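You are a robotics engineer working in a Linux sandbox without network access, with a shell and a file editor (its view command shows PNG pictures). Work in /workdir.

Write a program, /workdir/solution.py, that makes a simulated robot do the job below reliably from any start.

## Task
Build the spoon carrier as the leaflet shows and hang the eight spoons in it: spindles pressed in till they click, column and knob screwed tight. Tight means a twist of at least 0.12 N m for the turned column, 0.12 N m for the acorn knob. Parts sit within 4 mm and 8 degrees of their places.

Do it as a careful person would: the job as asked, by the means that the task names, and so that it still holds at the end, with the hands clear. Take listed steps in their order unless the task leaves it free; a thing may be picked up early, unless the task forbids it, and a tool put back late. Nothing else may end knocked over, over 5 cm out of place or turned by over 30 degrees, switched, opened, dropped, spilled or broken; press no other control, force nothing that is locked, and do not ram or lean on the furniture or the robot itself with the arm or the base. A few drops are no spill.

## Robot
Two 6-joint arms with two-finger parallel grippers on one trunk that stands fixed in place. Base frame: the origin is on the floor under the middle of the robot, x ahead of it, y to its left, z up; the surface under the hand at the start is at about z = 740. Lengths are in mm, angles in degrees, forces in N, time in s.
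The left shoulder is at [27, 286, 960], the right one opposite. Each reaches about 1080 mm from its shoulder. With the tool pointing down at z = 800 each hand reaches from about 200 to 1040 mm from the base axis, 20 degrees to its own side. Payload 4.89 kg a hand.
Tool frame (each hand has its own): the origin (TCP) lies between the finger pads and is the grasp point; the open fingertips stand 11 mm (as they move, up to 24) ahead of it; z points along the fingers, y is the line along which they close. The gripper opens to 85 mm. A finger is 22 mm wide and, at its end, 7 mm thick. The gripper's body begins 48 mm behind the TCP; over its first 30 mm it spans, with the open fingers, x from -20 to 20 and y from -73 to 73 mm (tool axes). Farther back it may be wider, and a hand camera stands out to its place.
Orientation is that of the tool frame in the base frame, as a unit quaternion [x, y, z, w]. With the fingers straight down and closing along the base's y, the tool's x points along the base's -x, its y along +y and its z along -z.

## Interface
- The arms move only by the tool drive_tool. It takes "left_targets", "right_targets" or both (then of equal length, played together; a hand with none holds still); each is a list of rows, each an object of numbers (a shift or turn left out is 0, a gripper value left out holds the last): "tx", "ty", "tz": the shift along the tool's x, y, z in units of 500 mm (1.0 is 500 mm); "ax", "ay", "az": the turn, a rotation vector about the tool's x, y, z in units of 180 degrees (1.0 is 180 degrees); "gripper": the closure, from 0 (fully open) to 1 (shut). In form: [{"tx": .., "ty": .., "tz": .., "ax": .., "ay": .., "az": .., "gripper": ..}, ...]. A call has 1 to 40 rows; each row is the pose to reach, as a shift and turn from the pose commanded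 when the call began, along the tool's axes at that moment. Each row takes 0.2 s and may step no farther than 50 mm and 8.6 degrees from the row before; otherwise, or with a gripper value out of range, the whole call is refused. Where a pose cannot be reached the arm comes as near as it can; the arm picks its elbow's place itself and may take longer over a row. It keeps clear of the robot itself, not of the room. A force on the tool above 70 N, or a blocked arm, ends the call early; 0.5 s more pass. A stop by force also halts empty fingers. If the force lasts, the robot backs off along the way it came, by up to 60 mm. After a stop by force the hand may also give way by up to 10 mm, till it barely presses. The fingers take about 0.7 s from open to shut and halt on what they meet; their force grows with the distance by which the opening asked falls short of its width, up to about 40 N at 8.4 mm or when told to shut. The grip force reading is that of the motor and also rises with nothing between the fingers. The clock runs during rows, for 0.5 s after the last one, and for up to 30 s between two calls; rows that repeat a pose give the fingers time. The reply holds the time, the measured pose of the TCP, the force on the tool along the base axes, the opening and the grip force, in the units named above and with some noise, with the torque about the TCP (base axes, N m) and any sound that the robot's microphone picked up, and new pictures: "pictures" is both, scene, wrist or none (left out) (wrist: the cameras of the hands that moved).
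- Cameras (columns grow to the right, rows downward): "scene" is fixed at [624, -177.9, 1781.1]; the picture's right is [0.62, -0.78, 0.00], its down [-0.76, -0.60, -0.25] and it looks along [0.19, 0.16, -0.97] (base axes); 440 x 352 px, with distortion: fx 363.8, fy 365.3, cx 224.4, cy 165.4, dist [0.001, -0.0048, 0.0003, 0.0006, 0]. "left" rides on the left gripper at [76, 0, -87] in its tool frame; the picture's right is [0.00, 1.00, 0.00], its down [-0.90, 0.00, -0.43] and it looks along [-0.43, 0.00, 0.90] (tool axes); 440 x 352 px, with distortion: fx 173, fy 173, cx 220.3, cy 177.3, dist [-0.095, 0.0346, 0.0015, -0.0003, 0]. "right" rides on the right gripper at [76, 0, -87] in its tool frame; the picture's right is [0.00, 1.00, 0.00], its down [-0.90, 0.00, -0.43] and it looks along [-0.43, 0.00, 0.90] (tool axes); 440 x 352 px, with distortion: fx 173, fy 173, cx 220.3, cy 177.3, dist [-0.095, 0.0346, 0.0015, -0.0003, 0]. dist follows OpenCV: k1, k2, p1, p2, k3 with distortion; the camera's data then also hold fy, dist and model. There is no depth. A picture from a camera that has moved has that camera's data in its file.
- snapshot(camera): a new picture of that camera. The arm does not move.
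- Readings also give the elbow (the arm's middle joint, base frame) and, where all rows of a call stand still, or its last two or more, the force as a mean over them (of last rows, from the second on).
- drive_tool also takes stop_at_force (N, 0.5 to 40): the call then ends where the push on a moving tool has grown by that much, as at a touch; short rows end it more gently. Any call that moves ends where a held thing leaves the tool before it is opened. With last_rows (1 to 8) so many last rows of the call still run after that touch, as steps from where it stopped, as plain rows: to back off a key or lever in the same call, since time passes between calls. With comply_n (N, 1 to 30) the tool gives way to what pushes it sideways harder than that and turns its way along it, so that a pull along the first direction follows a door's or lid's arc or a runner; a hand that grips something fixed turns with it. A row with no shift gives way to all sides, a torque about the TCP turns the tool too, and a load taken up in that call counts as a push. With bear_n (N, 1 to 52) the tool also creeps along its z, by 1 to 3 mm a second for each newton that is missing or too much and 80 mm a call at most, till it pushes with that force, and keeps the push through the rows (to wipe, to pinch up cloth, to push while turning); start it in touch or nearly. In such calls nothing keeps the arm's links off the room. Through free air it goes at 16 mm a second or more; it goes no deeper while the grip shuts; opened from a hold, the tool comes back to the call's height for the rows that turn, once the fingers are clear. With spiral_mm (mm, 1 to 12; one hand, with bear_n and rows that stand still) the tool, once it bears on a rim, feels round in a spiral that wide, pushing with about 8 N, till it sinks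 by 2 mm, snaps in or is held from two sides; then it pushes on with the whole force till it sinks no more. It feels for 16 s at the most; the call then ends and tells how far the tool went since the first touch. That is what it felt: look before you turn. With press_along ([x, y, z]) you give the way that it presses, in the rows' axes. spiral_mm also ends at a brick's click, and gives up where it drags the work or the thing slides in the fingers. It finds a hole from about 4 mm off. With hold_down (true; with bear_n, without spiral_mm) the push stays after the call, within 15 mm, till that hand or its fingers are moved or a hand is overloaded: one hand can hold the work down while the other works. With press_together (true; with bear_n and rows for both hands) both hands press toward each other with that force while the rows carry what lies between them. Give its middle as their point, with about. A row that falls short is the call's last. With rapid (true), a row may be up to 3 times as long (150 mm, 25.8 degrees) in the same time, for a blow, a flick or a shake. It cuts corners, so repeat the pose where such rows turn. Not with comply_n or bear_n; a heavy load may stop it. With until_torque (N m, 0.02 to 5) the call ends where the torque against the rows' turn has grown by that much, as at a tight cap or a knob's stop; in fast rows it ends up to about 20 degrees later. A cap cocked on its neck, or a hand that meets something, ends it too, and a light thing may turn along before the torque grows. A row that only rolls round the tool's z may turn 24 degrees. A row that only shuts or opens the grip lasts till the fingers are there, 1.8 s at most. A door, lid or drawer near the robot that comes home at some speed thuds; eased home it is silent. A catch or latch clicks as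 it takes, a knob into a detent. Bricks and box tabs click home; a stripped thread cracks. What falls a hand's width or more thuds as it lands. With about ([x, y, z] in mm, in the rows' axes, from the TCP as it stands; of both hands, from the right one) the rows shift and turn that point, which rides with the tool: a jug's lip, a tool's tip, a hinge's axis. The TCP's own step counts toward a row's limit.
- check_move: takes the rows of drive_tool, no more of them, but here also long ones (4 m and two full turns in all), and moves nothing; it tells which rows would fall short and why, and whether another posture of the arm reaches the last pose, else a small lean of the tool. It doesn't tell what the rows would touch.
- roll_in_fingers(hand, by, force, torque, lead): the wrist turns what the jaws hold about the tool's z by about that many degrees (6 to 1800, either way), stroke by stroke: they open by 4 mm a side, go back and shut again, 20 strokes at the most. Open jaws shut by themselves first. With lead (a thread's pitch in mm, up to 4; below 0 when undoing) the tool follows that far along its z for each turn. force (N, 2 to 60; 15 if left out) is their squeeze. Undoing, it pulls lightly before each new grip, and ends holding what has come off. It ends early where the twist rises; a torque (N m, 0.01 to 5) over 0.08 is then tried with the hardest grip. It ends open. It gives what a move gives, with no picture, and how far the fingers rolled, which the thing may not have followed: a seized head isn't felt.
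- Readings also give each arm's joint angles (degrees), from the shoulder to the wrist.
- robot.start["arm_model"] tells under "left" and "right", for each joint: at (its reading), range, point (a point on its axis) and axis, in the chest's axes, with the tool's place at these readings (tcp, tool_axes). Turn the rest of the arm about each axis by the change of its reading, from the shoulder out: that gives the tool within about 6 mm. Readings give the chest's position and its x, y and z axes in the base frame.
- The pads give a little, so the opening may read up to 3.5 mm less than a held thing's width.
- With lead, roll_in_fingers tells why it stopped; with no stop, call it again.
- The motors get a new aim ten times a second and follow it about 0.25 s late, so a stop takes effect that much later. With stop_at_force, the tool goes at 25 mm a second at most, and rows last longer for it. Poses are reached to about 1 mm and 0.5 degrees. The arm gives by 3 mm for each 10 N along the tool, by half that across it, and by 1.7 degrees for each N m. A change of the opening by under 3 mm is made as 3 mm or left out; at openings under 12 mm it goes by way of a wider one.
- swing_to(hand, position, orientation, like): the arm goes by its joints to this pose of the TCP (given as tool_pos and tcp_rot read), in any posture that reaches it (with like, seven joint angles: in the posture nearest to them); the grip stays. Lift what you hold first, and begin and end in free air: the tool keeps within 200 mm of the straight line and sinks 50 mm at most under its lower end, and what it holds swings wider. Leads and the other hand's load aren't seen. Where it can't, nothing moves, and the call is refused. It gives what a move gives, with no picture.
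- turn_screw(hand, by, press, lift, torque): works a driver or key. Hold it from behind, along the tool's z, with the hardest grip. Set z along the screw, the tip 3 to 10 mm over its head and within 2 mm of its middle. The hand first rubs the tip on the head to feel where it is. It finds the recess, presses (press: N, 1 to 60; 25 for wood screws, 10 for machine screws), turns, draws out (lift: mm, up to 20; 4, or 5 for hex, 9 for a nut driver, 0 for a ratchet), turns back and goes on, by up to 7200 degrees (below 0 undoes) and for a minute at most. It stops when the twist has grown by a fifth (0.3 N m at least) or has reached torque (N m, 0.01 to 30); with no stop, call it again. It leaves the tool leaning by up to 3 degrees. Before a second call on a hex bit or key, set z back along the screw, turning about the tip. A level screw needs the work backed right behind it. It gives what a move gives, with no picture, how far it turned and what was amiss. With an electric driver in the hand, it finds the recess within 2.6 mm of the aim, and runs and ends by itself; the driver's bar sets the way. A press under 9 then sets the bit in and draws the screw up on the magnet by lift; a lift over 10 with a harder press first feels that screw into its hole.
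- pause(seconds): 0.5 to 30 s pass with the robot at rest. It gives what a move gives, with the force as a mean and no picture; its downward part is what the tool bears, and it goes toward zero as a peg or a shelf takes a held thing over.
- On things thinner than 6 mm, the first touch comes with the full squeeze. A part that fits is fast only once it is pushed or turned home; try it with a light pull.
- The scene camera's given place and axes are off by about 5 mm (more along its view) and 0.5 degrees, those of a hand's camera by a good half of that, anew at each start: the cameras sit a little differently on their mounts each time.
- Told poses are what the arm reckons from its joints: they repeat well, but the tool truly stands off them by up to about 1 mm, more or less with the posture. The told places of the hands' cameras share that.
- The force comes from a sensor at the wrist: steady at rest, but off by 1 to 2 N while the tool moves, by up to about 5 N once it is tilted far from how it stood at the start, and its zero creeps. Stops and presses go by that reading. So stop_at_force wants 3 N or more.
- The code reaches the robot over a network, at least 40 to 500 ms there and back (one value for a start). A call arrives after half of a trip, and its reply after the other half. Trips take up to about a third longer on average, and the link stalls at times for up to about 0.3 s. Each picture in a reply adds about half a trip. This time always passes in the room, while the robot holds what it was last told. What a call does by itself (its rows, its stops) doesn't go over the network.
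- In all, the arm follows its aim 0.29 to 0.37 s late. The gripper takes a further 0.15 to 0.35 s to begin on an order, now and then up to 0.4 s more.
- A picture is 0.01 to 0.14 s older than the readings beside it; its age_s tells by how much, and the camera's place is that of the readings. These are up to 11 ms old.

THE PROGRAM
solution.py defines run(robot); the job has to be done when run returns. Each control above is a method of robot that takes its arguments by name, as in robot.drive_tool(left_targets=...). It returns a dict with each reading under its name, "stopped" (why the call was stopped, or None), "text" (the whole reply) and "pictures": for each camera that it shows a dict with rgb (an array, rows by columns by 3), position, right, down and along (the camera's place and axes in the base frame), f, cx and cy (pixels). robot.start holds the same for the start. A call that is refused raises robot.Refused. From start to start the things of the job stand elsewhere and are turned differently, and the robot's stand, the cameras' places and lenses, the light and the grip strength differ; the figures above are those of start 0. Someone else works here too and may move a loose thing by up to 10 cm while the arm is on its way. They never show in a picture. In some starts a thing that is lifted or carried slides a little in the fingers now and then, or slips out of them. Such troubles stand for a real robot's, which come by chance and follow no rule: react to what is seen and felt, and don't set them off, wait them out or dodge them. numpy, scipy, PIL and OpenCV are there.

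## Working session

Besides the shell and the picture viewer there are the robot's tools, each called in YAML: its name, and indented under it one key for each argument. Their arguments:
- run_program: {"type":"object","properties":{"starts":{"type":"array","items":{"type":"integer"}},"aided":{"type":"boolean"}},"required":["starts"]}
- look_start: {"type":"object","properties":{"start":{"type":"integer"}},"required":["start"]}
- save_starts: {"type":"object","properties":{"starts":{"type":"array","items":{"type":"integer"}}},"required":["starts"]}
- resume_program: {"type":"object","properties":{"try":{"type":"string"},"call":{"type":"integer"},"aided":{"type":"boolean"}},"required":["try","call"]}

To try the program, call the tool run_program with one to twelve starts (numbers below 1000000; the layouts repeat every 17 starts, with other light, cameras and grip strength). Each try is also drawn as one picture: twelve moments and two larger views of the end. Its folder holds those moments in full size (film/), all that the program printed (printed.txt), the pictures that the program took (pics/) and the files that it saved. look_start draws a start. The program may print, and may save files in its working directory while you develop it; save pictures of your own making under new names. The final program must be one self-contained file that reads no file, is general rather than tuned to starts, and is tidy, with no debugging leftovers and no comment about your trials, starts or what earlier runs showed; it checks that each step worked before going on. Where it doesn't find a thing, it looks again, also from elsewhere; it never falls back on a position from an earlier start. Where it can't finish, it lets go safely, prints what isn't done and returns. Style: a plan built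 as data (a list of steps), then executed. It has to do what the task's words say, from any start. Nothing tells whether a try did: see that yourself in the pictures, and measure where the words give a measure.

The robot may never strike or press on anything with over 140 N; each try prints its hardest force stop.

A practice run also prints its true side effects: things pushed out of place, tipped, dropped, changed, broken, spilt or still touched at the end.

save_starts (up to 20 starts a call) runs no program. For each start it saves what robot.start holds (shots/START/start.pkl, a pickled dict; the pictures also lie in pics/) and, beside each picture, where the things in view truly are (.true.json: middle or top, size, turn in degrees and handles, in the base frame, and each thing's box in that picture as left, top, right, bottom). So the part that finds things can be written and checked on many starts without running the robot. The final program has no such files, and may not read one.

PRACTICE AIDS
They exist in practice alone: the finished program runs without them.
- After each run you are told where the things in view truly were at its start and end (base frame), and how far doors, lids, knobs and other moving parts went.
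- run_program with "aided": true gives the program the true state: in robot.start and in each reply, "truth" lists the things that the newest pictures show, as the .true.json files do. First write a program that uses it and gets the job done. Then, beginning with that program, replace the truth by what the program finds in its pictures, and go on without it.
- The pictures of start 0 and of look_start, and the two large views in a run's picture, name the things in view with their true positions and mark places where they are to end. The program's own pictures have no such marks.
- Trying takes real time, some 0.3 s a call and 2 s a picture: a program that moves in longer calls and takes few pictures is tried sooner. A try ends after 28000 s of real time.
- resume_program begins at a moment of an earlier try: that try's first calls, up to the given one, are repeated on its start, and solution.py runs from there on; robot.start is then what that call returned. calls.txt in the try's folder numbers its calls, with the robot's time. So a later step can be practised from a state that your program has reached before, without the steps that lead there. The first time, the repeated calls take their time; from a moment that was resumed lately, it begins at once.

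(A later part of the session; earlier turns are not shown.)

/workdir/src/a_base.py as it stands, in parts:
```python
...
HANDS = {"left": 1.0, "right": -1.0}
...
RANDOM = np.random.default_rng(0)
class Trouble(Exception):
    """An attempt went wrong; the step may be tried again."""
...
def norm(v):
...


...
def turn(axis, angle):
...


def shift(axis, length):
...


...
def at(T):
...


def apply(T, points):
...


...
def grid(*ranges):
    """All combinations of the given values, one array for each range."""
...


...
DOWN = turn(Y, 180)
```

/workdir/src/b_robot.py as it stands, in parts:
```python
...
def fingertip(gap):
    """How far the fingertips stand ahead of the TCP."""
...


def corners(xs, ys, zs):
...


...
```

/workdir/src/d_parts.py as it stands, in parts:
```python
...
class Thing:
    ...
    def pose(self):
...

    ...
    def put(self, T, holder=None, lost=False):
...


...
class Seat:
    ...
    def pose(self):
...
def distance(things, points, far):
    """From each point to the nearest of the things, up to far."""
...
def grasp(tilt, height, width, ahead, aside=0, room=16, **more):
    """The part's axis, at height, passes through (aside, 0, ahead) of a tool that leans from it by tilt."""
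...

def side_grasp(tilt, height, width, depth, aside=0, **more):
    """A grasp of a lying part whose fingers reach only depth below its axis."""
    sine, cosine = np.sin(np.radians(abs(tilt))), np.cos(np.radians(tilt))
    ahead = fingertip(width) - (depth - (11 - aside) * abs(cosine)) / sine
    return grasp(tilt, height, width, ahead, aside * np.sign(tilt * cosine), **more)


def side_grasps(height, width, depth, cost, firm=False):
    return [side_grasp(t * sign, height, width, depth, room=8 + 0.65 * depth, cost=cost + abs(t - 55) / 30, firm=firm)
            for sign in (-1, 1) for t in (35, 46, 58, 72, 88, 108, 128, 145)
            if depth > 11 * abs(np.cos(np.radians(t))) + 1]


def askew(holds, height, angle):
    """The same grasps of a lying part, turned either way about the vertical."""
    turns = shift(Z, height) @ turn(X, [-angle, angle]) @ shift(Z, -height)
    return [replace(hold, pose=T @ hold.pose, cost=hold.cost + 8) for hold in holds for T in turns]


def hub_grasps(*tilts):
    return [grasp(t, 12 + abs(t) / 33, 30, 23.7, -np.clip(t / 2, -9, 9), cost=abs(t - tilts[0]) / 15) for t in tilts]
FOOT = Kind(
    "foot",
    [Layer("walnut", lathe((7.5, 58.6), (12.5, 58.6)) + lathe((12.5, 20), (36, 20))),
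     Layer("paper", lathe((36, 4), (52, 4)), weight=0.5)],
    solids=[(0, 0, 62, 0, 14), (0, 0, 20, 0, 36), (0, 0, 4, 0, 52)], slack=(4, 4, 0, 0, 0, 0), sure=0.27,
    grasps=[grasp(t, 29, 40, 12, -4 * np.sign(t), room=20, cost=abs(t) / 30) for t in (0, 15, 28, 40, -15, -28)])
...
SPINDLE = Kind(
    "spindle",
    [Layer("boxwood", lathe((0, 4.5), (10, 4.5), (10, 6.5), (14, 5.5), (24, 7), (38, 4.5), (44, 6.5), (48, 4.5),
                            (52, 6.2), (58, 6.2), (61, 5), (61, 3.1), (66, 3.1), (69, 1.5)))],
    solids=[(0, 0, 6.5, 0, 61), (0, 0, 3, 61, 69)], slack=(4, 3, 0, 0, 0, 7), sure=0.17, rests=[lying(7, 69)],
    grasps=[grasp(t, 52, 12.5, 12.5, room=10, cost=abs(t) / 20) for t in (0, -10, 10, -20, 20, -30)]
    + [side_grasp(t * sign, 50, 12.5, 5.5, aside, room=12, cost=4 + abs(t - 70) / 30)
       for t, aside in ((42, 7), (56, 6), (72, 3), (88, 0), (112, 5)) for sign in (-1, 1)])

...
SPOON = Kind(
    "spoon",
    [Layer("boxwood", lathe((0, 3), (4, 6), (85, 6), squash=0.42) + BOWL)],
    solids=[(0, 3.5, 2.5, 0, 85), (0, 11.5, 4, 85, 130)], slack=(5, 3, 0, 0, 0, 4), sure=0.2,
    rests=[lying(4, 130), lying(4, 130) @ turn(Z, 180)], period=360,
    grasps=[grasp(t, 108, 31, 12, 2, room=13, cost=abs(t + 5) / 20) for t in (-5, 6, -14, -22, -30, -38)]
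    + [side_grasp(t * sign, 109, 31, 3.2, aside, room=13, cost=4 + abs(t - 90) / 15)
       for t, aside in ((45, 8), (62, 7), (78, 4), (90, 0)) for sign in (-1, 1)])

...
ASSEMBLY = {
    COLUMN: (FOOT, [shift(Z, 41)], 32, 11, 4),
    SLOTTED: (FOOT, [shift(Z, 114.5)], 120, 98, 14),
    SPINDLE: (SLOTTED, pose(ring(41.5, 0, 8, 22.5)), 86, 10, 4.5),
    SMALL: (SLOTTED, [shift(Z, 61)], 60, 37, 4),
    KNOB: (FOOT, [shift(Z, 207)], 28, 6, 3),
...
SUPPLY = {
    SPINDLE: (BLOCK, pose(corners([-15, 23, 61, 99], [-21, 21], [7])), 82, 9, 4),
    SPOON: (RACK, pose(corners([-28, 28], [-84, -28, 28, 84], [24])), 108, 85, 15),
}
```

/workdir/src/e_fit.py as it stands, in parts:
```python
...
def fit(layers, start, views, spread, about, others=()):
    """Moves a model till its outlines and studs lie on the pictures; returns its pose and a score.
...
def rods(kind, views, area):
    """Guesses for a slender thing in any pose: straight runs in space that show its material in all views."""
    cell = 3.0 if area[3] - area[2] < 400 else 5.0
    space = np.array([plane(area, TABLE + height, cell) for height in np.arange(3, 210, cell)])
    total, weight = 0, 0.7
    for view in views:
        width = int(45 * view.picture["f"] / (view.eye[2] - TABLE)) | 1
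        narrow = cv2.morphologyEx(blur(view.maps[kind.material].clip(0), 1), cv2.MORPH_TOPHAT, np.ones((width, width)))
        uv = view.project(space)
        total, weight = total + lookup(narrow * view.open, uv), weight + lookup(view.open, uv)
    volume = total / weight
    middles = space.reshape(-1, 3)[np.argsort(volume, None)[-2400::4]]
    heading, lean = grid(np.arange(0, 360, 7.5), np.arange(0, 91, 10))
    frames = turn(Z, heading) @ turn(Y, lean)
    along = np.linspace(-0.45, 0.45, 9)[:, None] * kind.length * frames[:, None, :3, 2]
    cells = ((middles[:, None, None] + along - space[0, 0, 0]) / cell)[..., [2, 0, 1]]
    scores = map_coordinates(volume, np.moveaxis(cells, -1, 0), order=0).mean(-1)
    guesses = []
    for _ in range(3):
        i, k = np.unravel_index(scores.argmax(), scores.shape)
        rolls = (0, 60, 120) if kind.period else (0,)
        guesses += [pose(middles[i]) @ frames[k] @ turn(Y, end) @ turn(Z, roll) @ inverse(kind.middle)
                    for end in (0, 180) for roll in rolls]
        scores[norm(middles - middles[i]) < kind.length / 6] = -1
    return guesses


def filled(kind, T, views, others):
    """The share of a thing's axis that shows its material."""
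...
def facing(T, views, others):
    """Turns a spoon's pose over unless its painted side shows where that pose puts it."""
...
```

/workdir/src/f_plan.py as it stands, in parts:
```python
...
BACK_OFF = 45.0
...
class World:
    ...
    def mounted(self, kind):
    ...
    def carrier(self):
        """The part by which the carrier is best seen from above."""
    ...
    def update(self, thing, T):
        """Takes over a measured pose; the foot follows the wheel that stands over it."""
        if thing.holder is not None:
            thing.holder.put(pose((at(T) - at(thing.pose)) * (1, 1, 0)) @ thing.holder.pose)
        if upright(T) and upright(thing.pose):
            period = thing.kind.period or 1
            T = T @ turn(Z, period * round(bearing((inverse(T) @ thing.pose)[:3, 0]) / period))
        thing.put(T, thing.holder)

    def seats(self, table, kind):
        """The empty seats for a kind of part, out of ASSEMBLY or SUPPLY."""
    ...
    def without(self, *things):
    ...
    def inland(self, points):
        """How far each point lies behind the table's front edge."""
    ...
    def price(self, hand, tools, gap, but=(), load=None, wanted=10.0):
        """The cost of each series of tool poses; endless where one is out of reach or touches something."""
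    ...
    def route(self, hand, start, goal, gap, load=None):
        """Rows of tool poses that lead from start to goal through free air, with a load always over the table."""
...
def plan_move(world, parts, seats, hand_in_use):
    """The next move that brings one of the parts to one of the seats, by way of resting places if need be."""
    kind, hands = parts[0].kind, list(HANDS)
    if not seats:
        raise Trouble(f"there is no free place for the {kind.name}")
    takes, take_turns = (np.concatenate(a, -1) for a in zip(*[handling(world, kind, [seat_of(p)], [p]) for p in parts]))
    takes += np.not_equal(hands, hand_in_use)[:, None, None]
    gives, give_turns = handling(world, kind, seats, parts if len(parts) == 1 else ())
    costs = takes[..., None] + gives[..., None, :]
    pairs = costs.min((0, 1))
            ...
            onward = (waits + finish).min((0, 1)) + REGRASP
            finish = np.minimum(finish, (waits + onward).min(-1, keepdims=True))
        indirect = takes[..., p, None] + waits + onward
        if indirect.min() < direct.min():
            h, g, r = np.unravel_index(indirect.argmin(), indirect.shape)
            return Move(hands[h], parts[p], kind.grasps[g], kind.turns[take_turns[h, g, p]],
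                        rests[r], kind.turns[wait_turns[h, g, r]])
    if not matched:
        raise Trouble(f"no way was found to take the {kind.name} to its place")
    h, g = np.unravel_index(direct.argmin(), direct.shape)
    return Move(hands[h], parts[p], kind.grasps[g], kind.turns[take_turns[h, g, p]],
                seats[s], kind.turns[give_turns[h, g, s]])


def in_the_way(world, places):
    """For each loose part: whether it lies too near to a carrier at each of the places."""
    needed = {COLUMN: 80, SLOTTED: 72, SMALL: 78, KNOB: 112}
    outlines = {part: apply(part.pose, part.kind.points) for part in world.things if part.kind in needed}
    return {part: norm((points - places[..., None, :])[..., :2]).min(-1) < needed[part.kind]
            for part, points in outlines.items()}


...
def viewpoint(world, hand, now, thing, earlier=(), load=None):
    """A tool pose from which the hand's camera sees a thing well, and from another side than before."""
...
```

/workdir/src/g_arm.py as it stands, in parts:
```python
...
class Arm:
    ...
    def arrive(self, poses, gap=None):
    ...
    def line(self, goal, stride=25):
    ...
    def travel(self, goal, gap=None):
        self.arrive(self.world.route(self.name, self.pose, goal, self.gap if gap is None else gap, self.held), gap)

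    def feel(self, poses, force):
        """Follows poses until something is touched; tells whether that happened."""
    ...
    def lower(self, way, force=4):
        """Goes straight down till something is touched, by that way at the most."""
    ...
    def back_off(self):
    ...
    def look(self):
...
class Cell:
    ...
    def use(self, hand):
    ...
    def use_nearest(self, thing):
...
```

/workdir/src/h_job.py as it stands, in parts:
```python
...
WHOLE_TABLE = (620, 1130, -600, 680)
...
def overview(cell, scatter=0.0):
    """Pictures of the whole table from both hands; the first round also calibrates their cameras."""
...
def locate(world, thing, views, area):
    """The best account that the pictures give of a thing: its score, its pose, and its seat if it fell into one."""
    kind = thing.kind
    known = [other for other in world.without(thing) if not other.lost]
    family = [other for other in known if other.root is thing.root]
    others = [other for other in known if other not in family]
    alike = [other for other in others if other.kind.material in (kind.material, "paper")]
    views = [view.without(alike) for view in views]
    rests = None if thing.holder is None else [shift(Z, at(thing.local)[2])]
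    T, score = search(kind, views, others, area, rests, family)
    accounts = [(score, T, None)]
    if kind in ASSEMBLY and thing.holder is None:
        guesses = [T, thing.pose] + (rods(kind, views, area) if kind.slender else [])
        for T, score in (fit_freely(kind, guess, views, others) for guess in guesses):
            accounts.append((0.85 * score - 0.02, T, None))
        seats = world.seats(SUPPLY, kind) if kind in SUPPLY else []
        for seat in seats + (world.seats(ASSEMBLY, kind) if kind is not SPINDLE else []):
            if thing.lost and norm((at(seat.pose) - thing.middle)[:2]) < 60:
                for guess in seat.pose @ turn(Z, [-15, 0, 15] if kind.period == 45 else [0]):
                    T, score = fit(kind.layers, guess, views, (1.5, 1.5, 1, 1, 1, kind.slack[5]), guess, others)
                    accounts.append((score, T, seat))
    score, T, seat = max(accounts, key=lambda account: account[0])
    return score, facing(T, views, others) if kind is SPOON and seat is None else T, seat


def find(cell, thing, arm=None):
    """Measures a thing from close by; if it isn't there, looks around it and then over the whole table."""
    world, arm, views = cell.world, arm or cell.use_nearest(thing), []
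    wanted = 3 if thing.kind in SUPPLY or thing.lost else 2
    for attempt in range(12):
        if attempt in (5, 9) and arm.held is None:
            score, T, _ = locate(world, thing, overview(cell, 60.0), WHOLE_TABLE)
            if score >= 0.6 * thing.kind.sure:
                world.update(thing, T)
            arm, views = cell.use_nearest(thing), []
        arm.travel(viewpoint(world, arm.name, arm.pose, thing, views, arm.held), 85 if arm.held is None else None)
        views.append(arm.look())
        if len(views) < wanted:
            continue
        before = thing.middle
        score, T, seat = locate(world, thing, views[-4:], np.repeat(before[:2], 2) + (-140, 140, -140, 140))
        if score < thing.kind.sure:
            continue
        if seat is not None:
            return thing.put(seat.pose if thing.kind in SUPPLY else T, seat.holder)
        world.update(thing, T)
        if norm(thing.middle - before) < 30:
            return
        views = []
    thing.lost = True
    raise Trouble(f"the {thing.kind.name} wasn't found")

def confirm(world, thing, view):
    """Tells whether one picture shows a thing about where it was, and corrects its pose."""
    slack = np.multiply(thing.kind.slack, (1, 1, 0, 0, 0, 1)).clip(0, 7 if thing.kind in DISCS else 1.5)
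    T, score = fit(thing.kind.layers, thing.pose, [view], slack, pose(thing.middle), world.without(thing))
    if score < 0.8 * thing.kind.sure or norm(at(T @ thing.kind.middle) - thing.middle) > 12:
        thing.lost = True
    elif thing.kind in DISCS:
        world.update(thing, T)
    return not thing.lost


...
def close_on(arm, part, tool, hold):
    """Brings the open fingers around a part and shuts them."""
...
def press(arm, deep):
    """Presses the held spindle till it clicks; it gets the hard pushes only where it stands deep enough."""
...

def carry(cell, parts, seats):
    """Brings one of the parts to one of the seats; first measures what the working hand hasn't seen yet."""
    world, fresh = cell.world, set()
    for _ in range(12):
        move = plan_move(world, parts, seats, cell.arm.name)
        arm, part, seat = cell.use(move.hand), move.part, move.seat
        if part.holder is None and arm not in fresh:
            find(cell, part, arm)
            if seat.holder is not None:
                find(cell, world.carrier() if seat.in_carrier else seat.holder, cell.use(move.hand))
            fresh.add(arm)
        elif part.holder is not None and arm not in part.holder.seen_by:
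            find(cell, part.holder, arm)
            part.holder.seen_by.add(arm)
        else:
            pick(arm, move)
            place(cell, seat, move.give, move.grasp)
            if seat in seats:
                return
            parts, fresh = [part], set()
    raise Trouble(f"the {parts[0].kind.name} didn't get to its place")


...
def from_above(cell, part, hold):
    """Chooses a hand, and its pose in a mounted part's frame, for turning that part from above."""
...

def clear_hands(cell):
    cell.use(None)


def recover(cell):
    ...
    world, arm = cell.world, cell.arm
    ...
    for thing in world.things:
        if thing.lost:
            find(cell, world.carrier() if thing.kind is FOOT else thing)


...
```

```bash
cd /workdir && cat > ed.py <<'E'
def sub(p,a,b):
    s=open('/workdir/src/'+p).read(); assert s.count(a)==1,(p,s.count(a),a); open('/workdir/src/'+p,'w').write(s.replace(a,b))
def between_(p,a,z,b):
    s=open('/workdir/src/'+p).read(); i=s.index(a); j=s.index(z,i); open('/workdir/src/'+p,'w').write(s[:i]+b+s[j:])
E
python - <<'E'
from ed import *
between_('d_parts.py','def side_grasp(','def askew(','''def side_grasps(height, width, depth, cost, firm=False):
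    """Grasps of a lying part with fingers that reach only depth below its axis, if need be with their corners."""
    holds = []
    for tilt, sign in itertools.product((35, 46, 58, 72, 88, 108, 128, 145), (-1, 1)):
        sine, cosine = np.sin(np.radians(tilt)), np.cos(np.radians(tilt))
        aside = max(11 - (depth - min(0.6 * depth, 3) * sine) / abs(cosine), 0)
        ahead = fingertip(width) - (depth - (11 - aside) * abs(cosine)) / sine
        holds.append(grasp(tilt * sign, height, width, ahead, aside * np.sign(sign * cosine), room=10 + depth / 2,
                           cost=cost + abs(tilt - 55) / 30 + aside / 4, firm=firm))
    return holds


''')
sub('d_parts.py','''    + [side_grasp(t * sign, 50, 12.5, 5.5, aside, room=12, cost=4 + abs(t - 70) / 30)
       for t, aside in ((42, 7), (56, 6), (72, 3), (88, 0), (112, 5)) for sign in (-1, 1)])''',
'''    + side_grasps(50, 12.5, 5.5, 1) + side_grasps(24, 14, 5.5, 2) + side_grasps(10, 13, 5.5, 5))''')
sub('d_parts.py','''    + [side_grasp(t * sign, 109, 31, 3.2, aside, room=13, cost=4 + abs(t - 90) / 15)
       for t, aside in ((45, 8), (62, 7), (78, 4), (90, 0)) for sign in (-1, 1)])''',
'''    + side_grasps(109, 31, 3.2, 2, firm=True)
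    + [hold for height in (14, 42, 70) for hold in side_grasps(height, 12, 3.2, 3)])''')
sub('g_arm.py','''        self.arrive(self.world.route(self.name, self.pose, goal, self.gap if gap is None else gap, self.held), gap)
''','''        """Goes through free air; the fingers narrow on the way, but widen only at its end."""
        widen = gap is not None and gap > self.gap + 2
        on_the_way = None if widen else gap
        rows = self.world.route(self.name, self.pose, goal, self.gap if on_the_way is None else gap, self.held)
        self.arrive(rows, on_the_way)
        if widen:
            self.grip(gap)
''')
between_('h_job.py','    accounts = [(score, T, None)]','def confirm(','''    accounts = [(score, T, None)]
    if kind in ASSEMBLY and thing.holder is None:
        guesses = [T, thing.pose] + (rods(kind, views, area) if kind.slender else [])
        for T, score in (fit_freely(kind, guess, views, others) for guess in guesses):
            accounts.append((0.85 * score - 0.02, T, None))
        for seat in world.seats(ASSEMBLY, kind) + (world.seats(SUPPLY, kind) if kind in SUPPLY else []):
            if thing.lost and norm((at(seat.pose) - thing.middle)[:2]) < 60:
                for guess in seat.pose @ turn(Z, [-15, 0, 15] if kind.period == 45 else [0]):
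                    T, score = fit(kind.layers, guess, views, (1.5, 1.5, 2, 1.5, 1.5, kind.slack[5]), guess, others)
                    accounts.append((score, T, seat))
    if kind.slender:
        accounts = [(score * min(filled(kind, T, views, others) / 0.75, 1) ** 2, T, seat)
                    for score, T, seat in accounts]
    score, T, seat = max(accounts, key=lambda account: account[0])
    return score, facing(T, views, others) if kind is SPOON and seat is None else T, seat


def find(cell, thing, arm=None):
    """Measures a thing from close by; if it isn't there, looks around it and then over the whole table."""
    world, arm, views = cell.world, arm or cell.use_nearest(thing), []
    wanted = 3 if thing.kind in SUPPLY or thing.lost else 2
    for _ in range(14):
        arm.travel(viewpoint(world, arm.name, arm.pose, thing, views, arm.held), 85 if arm.held is None else None)
        views.append(arm.look())
        if len(views) < wanted:
            continue
        before = thing.middle
        score, T, seat = locate(world, thing, views[-4:], np.repeat(before[:2], 2) + (-140, 140, -140, 140))
        if score >= thing.kind.sure and seat is not None:
            return thing.put(seat.pose if thing.kind in SUPPLY else T, seat.holder)
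        if score >= thing.kind.sure:
            world.update(thing, T)
            if norm(thing.middle - before) < 30:
                thing.lost = False
                return
            views = []
        elif len(views) > 4 and arm.held is None:
            score, T, _ = locate(world, thing, overview(cell, 60.0), WHOLE_TABLE)
            if score >= 0.6 * thing.kind.sure:
                world.update(thing, T)
            arm, views = cell.use_nearest(thing), []
    thing.lost = True
    raise Trouble(f"the {thing.kind.name} wasn't found")


''')
sub('f_plan.py','''        thing.put(T, thing.holder)
''','''        thing.put(T, thing.holder, thing.lost)
''')
sub('e_fit.py','for end in (0, 180) for roll in rolls]','for end in (0, 180)[:1 + (lean[k] > 25)] for roll in rolls]')
# no way: tell the caller
sub('f_plan.py','''    """The next move that brings one of the parts to one of the seats, by way of resting places if need be."""''',
'''    """The next move that brings one of the parts to one of the seats, by way of resting places if need be."""''')
sub('f_plan.py','''        raise Trouble(f"no way was found to take the {kind.name} to its place")
''','''        return None
''')
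sub('f_plan.py','def in_the_way(','''def plan_drag(world, part):
    """A hand, its pose with the shut fingertips on a lying part, and a pull that brings the part into the open."""
    others, points = world.without(part), apply(part.pose, part.kind.points)
    heading, length = grid(np.radians(np.arange(0, 360, 22.5)), (45, 90))
    pulls = np.stack([length * np.cos(heading), length * np.sin(heading), 0 * length], -1)
    swept = points + pulls[:, None, None] * np.linspace(0, 1, 7)[:, None, None]
    caught = (distance(others, swept + 2 * Z, 1) == 0).mean(-1)
    ends = swept[:, -1]
    openness = np.min([distance(others, ends + height * Z, 110).mean(1) for height in (50, 105)], 0)
    merit = openness / 6 - 30 * (caught.max(1) - caught[:, 0]) - (60 - world.inland(ends).min(1)).clip(0) / 3
    merit -= (ends[..., 0].max(1) - 920).clip(0) / 20 + RANDOM.uniform(0, 1, len(pulls))
    share, around, lean, roll = grid((0.15, 0.5, 0.8), np.arange(0, 360, 22.5), (0, 22, 42, 58), (0, 90, 180, 270))
    spots = apply(part.pose, np.outer(share * part.kind.length, Z))
    spots[:, 2] = [points[norm((points - spot)[:, :2]) < 14, 2].max(initial=spot[2]) for spot in spots]
    edge = np.outer(np.where(roll % 180, 7, 11) * (lean > 0), X) + fingertip(0) * Z
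    tools = pose(spots) @ turn(Z, around) @ turn(Y, lean) @ DOWN @ pose(edge * (1, 1, -1)) @ turn(Z, roll)
    options = []
    for hand in HANDS:
        cost = world.price(hand, tools[:, None] @ shift(Z, np.linspace(0, -BACK_OFF, 4)), 0, [part])
        cost += lean / 30 + np.abs(share - 0.5) * 2
        for i in np.argsort(cost)[:min(40, np.isfinite(cost).sum())]:
            ways = pose(pulls[:, None] * np.linspace(0.2, 1, 5)[:, None]) @ tools[i]
            total = cost[i] + world.price(hand, ways, 0, [part]) / 2 - merit
            options.append((total.min(), hand, tools[i], pulls[total.argmin()]))
    if not any(np.isfinite(option[0]) for option in options):
        raise Trouble(f"no hand gets at the {part.kind.name}")
    return min(options, key=lambda option: option[0])[1:]


def in_the_way(''')
sub('h_job.py','def carry(cell, parts, seats):','''def drag(cell, part):
    """Pulls a part that the fingers can't get around into the open, under their shut tips."""
    hand, tool, pull = plan_drag(cell.world, part)
    arm = cell.use(hand)
    arm.travel(shift(Z, 6) @ tool @ shift(Z, -BACK_OFF), 0)
    arm.line(shift(Z, 6) @ tool, 14)
    part.lost = True
    if arm.lower(12):
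        start = arm.pose
        arm.feel(pose(np.linspace(0, 1, 12)[:, None] * pull - 2 * Z) @ start, 20)
        part.local = pose((at(arm.pose) - at(start)) * (1, 1, 0)) @ part.local
    arm.line(shift(Z, 8) @ arm.pose)
    arm.back_off()


def carry(cell, parts, seats):''')
sub('h_job.py','''        arm, part, seat = cell.use(move.hand), move.part, move.seat
''','''        if move is None:
            if parts[0].holder is not None:
                raise Trouble(f"no way was found to take a {parts[0].kind.name} to its place")
            drag(cell, parts[0])
            find(cell, parts[0])
            fresh = {cell.arm}
            continue
        arm, part, seat = cell.use(move.hand), move.part, move.seat
''')
sub('h_job.py','''    for _ in range(12):
        move = plan_move''','''    for _ in range(16):
        move = plan_move''')
sub('h_job.py','def clear_hands(cell):','''def press_home(cell, part):
    """Presses a spindle that has fallen into a hole of the wheel."""
    hold = SPINDLE.grasps[0]
    arm, grip = from_above(cell, part, hold)
    arm.travel(part.pose @ grip @ shift(Z, -BACK_OFF), hold.opening)
    close_on(arm, part, part.pose @ grip, hold)
    arm.sounds = ""
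    press(arm, True)
    arm.grip(hold.opening)
    arm.back_off()


def clear_hands(cell):''')
sub('h_job.py','''        if thing.lost:
            find(cell, world.carrier() if thing.kind is FOOT else thing)
''','''        if thing.lost and (thing.kind is FOOT or thing.kind in SUPPLY):
            find(cell, world.carrier())
        if thing.lost:
            find(cell, thing)
            if thing in world.mounted(SPINDLE):
                press_home(cell, thing)
''')
E
sh build.sh; python sigcheck.py | grep -v " top$"; cat fake.py | head -80
```

```text
"""kinematic dry run: planning only"""
import sol,sys,time,pickle
from sol import *
np.set_printoptions(precision=1,suppress=True,linewidth=170)
class Fake:
    class Refused(Exception): pass
    def __init__(s):
        s.T={'left':pose((536,165,1004))@DOWN,'right':pose((632,-267,1092))@DOWN};s.g={'left':85.,'right':85.};s.t=0;s.start=s.rep();s.width=0;s.n=0
    def rep(s,**k):
        d=dict(stopped=None,clock=s.t)
        for h in HANDS: d.update({h+'_tool_pos':at(s.T[h]),h+'_tcp_rot':Rotation.from_matrix(s.T[h][:3,:3]).as_quat(),h+'_finger_gap':s.g[h],h+'_ft_torque':[0,0,0]})
        d.update(k);return d
    def drive_tool(s,**k):
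        h='left' if 'left_targets' in k else 'right';rows=k[h+'_targets'];assert len(rows)<=40
        P=np.array([s.T[h]]+[s.T[h]@pose(np.array([r['tx'],r['ty'],r['tz']])*500)@spin(np.array([r['ax'],r['ay'],r['az']])*180) for r in rows])
        D=inverse(P[:-1])@P[1:];assert norm(at(D)).max()<48 and norm(rotation_vector(D)).max()<8.2,(norm(at(D)).max(),norm(rotation_vector(D)).max())
        s.T[h]=P[-1];s.t+=.2*len(rows)+.8
        if 'stop_at_force' in k and s.cell.arms[h].held is not None: s.T[h]=shift(Z,7)@P[-1];return s.rep(stopped='force') if len(rows)<21 or norm(at(D[-1]))<.1 else (s.T.__setitem__(h,P[-1]) or s.rep())
        if 'gripper' in rows[-1]: s.g[h]=max((1-rows[-1]['gripper'])*85,s.width)
        if 'bear_n' in k: return s.rep(heard='snap',stopped='x')
        if 'until_torque' in k: return s.rep(stopped='torque grew')
        return s.rep()
    def roll_in_fingers(s,**k): s.t+=140;return s.rep(stopped='x',**{'fingers rolled':720})
def dry(w,front,verbose=False):
    r=Fake();cell=Cell(r);r.cell=cell;W=cell.world;K={k.name:k for k in (LEAFLET,RACK,BLOCK,SLOTTED,SMALL,FOOT,COLUMN,KNOB)}
    W.things=[Thing(K[n],T) for n,T in w];W.front=front
    b=W.one(BLOCK)
    if b.pose[1,0]>0: b.local=b.local@turn(Z,180)
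    for kind,(holder,places,*_) in SUPPLY.items(): W.things+=[Thing(kind,l,W.one(holder)) for l in places]
    class V:
        def __init__(s,arm): s.eye=at(arm.pose@pose(CAMERA));r.t+=.5;r.n+=1
    Arm.look=lambda a:V(a);sol.confirm=lambda *a:True
    sol.locate=lambda w,t,*a:(1,t.pose,None)
    def co(arm,part,tool,hold):
        r.width=hold.width;CO(arm,part,tool,hold);r.width=0
    def tw(arm):
        return .2
    log=[]
    def pk(arm,m):
        c=handling(W,m.part.kind,[seat_of(m.part)],[m.part],[m.grasp],[arm.name])[0].min();c2=handling(W,m.part.kind,[m.seat],[m.part],[m.grasp],[arm.name])[0].min()
        j=[g is m.grasp for g in m.part.kind.grasps].index(True)
        log.append(f"{m.part.kind.name[:3]}{'' if m.seat.in_carrier else '>'}:{arm.name[0]}{j}/{c:.0f}/{c2:.0f}");PK(arm,m)
    sol.close_on,sol.pick,sol.twist=co,pk,tw
    t=time.time();ok=True
    for st in PLAN[1:]:
        if not attempt(cell,st): ok=False;break
    print('OK' if ok else 'FAIL',W.site[:2].round(),f'{r.t:.0f}s {r.n}pics cpu{time.time()-t:.0f}',' '.join(log),flush=True)
    return ok
CO,PK=sol.close_on,sol.pick
if __name__=='__main__':
    W=pickle.load(open('tmp/worlds.pkl','rb'))
    for i in map(int,sys.argv[1:]):
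        print(i,end=' ');dry(W[i][:-1],W[i][-1][1])
```

```bash
cd /workdir && ls && wc -l src/*.py && cat build.sh mk.sh
```

```text
__pycache__
build.sh
cal1.py
crop.py
data.py
dev.py
dims.py
ed.py
fake.py
kin.py
lg.sh
lib0.py
lib1.py
lib2.py
m2.py
m3.py
m4.py
meas.py
mk.sh
mont.py
pics
runs
shots
sigcheck.py
sol.py
solution.py
src
src_old1
src_old2
start0
t1.py
t2.py
t3.py
t4.py
t5.py
t6.py
t7.py
t8.py
tmp
tt.py
u1.py
u2.py
u3.py
u4.py
u5.py
u6.py
u7.py
u8.py
u9.py
v1.py
v2.py
vw.py
w1.py
w2.py
w3.py
x1.py
x2.py
x3.py
x4.py
x5.py
x6.py
x7.py
  105 src/a_base.py
   93 src/b_robot.py
  163 src/c_view.py
  270 src/d_parts.py
  185 src/e_fit.py
  298 src/f_plan.py
  121 src/g_arm.py
  417 src/h_job.py
 1652 total
cd /workdir; cat src/[a-z]_*.py > sol.py
# usage: [DROPS="{...}"] [SHARE=0.6] [SKIP="(..)"] sh mk.sh [LAST] [RESUME]
cd /workdir; sh build.sh; cat sol.py dev.py > solution.py
echo "LAST = ${1:-99}" >> solution.py
echo "DROPS = ${DROPS:-None}; DROP_SHARE = ${SHARE:-1}; SKIP = ${SKIP:-()}" >> solution.py
if [ -n "$2" ]; then echo "RESUME = '$2'" >> solution.py; else echo "RESUME = None" >> solution.py; fi
python -c "import ast;ast.parse(open('solution.py').read())"
```

```bash
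cd /workdir && cat src/a_base.py src/b_robot.py
```

```text
"""Builds the spoon carrier from its leaflet and hangs the eight spoons in it.

Lengths are in mm, angles in degrees, forces in N. A pose is a 4 x 4 matrix, and
the geometry functions take stacks of poses as well. Each part has its origin at
the middle of its lower end and its z along its axis.
"""
import copy
import itertools
from dataclasses import dataclass, field, replace

import cv2
import numpy as np
from scipy.ndimage import map_coordinates
from scipy.optimize import least_squares, linear_sum_assignment
from scipy.spatial import cKDTree
from scipy.spatial.transform import Rotation

TABLE = 740.0
HANDS = {"left": 1.0, "right": -1.0}
X, Y, Z = np.eye(3)
RANDOM = np.random.default_rng(0)


class Trouble(Exception):
    """An attempt went wrong; the step may be tried again."""


# ---------------------------------------------------------------- poses

def norm(v):
    return np.linalg.norm(v, axis=-1)


def unit(v):
    return v / np.maximum(norm(v), 1e-9)[..., None]


def dot(a, b):
    return (a * b).sum(-1)


def pose(place=(0, 0, 0), axes=np.eye(3)):
    place, axes = np.asarray(place, float), np.asarray(axes, float)
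    out = np.zeros(np.broadcast_shapes(place.shape[:-1], axes.shape[:-2]) + (4, 4))
    out[..., :3, :3], out[..., :3, 3], out[..., 3, 3] = axes, place, 1
    return out


def spin(vector):
    """The pose turned by a rotation vector."""
    vector = np.asarray(vector, float)
    axes = Rotation.from_rotvec(np.radians(vector).reshape(-1, 3)).as_matrix()
    return pose(axes=axes.reshape(vector.shape[:-1] + (3, 3)))


def turn(axis, angle):
    return spin(np.multiply.outer(angle, axis))


def shift(axis, length):
    return pose(np.multiply.outer(length, axis))


def inverse(T):
    axes = np.swapaxes(T[..., :3, :3], -1, -2)
    return pose(-(axes @ T[..., :3, 3:])[..., 0], axes)


def at(T):
    return T[..., :3, 3]


def apply(T, points):
    return points @ np.swapaxes(T[..., :3, :3], -1, -2) + T[..., None, :3, 3]


def rotation_vector(T):
    vector = Rotation.from_matrix(T[..., :3, :3].reshape(-1, 3, 3)).as_rotvec(degrees=True)
    return vector.reshape(T.shape[:-2] + (3,))


def bearing(v):
    return np.degrees(np.arctan2(v[..., 1], v[..., 0]))


def slant(v):
    """The angle between a unit vector and the vertical."""
    return np.degrees(np.arccos(np.clip(v[..., 2], -1, 1)))


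def wrap(angle, period=360):
    return (angle + period / 2) % period - period / 2


def grid(*ranges):
    """All combinations of the given values, one array for each range."""
    return [a.ravel() for a in np.meshgrid(*ranges, indexing="ij")]


def ring(radius, height, count=24, start=0.0):
    a = np.radians(start + np.arange(count) * 360 / count)
    return np.stack([radius * np.cos(a), radius * np.sin(a), np.full(count, float(height))], -1)


DOWN = turn(Y, 180)


# ---------------------------------------------------------------- the robot's build

CAMERA = np.array([76.0, 0.0, -87.0])
LINK_RADIUS = 72.0
JOINT_LOW = np.array([-165, -90, 8, -60, 12, -172.0])
JOINT_HIGH = np.array([165, 108, 158, 268, 165, 172.0])


def fingertip(gap):
    """How far the fingertips stand ahead of the TCP."""
    return np.sqrt(57.5 ** 2 - (gap / 2 - 5.5) ** 2) - 33


def corners(xs, ys, zs):
    return np.stack(grid(xs, ys, zs), -1).astype(float)


def finger_pieces(gap):
    """Convex pieces that cover the gripper as its own camera sees it."""
    tip, half = fingertip(gap), gap / 2
    pad = corners([-11, 11], [half, half + 8], [tip, tip - 38])
    heel = corners([-14, 14], [half + 1, half + 22], [tip - 41, tip - 50])
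    links = np.r_[heel, corners([-14, 14], [4, 70], [-62])]
    finger = [pad, np.r_[pad[1::2], heel, corners([-8, 8], [half + 12], [tip - 15])], links]
    return finger + [piece * [1, -1, 1] for piece in finger] + [corners([-20, 20], [-45, 45], [-52, -62])]


def hand_spheres(gap):
    """Spheres (x, y, z, radius) that cover the gripper and its camera."""
    tip, half = fingertip(gap), gap / 2
    finger = [(x, half + 4, tip - back, 4) for x in (-7, 0, 7) for back in (4, 11, 18)]
    finger += [(x, half + 7, tip - back, 7) for x in (-4, 4) for back in (25, 34)]
    finger += [(0, y, z, 14) for y, z in np.linspace((half + 12, tip - 47), (44 + 0.35 * half, -56), 3)]
    finger += [(0, 26, -68, 22), (0, 42 + 0.25 * half, -68, 22)]
    side = finger + [(-42, 8, -93, 17), (-42, 8, -111, 17)]
    body = [(0, 0, -68, 22), (0, 0, -112, 40), (0, 0, -150, 44), (0, 0, -195, 48), (52, 0, -114, 16), (84, 0, -99, 29)]
    return np.r_[side, np.multiply(side, (1, -1, 1, 1)), body]


def shoulder(hand):
    return np.array([60, 420 * HANDS[hand], 960])


@dataclass
class Posture:
    """How an arm stands for a stack of tool poses."""
    possible: np.ndarray
    strain: np.ndarray
    roll: np.ndarray
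    links: np.ndarray


def posture(hand, tools):
    side, way = HANDS[hand], tools[..., :3, 2]
    wrist = at(tools) - 242 * way - shoulder(hand)
    swing = np.radians(bearing(wrist)) + side * np.arcsin(np.minimum(134 / norm(wrist[..., :2]), 1))
    out = np.stack([np.cos(swing), np.sin(swing), 0 * swing], -1)
    across = np.cross(Z, out)
    link = unit(np.cross(way, across))
    knuckle = wrist - 100 * link
    ahead, up = dot(knuckle, out), knuckle[..., 2]
    stretch = np.hypot(ahead, up)
    bend = np.arccos(np.clip((stretch ** 2 - 425 ** 2 - 392 ** 2) / (2 * 425 * 392), -1, 1))
    lift = np.arctan2(ahead, up) - np.arctan2(392 * np.sin(bend), 425 + 392 * np.cos(bend))
    pitch = lift + bend - np.arctan2(dot(link, out), link[..., 2])
    roll = -side * np.arctan2(dot(np.cross(tools[..., :3, 0], link), way), -dot(link, tools[..., :3, 0]))
    angles = np.degrees(np.stack([-side * swing, lift, bend, pitch + np.pi / 2,
                                  np.pi / 2 + side * np.arcsin(dot(way, across).clip(-1, 1)), roll], -1))
    angles[..., 3] = wrap(angles[..., 3] - 104) + 104
    spare = np.minimum(angles - JOINT_LOW, JOINT_HIGH - angles)
    elbow = 425 * (np.sin(lift)[..., None] * out + np.cos(lift)[..., None] * Z)
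    forearm = ahead[..., None] * out + up[..., None] * Z
    links = [wrist, knuckle, (wrist + knuckle) / 2, (knuckle + forearm) / 2]
    links += [forearm + t * (elbow - forearm) for t in (0, 0.15, 0.3, 0.45, 0.6)]
    strain = ((1 - spare / (25, 10, 22, 25, 30, 12)).clip(0) ** 2).sum(-1) * 2
    return Posture((spare > 0).all(-1), strain, angles[..., 5], np.stack(links, -2) + shoulder(hand))


def between(hand, start, end, stride=None, swing=None, shares=None):
    """Poses on the straight way from start to end, rolling the way that the wrist allows."""
    axis = np.cross(start[:3, 2], end[:3, 2])
    tilt = unit(axis) * np.degrees(np.arctan2(norm(axis), start[:3, 2] @ end[:3, 2]))
    twist = bearing((inverse(spin(tilt) @ start) @ end)[:3, 0])
    rolls = posture(hand, np.array([start, end])).roll
    twist += 360 * round((HANDS[hand] * (rolls[0] - rolls[1]) - twist) / 360)
    if shares is None:
        count = max(1, norm(at(end) - at(start)) / stride, np.hypot(norm(tilt), twist) / swing)
        shares = np.linspace(0, 1, int(np.ceil(count)) + 1)[1:]
    poses = turn(tilt, shares) @ start @ turn(Z, shares * twist)
    poses[:, :3, 3] = at(start) + np.outer(shares, at(end) - at(start))
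    return poses
```

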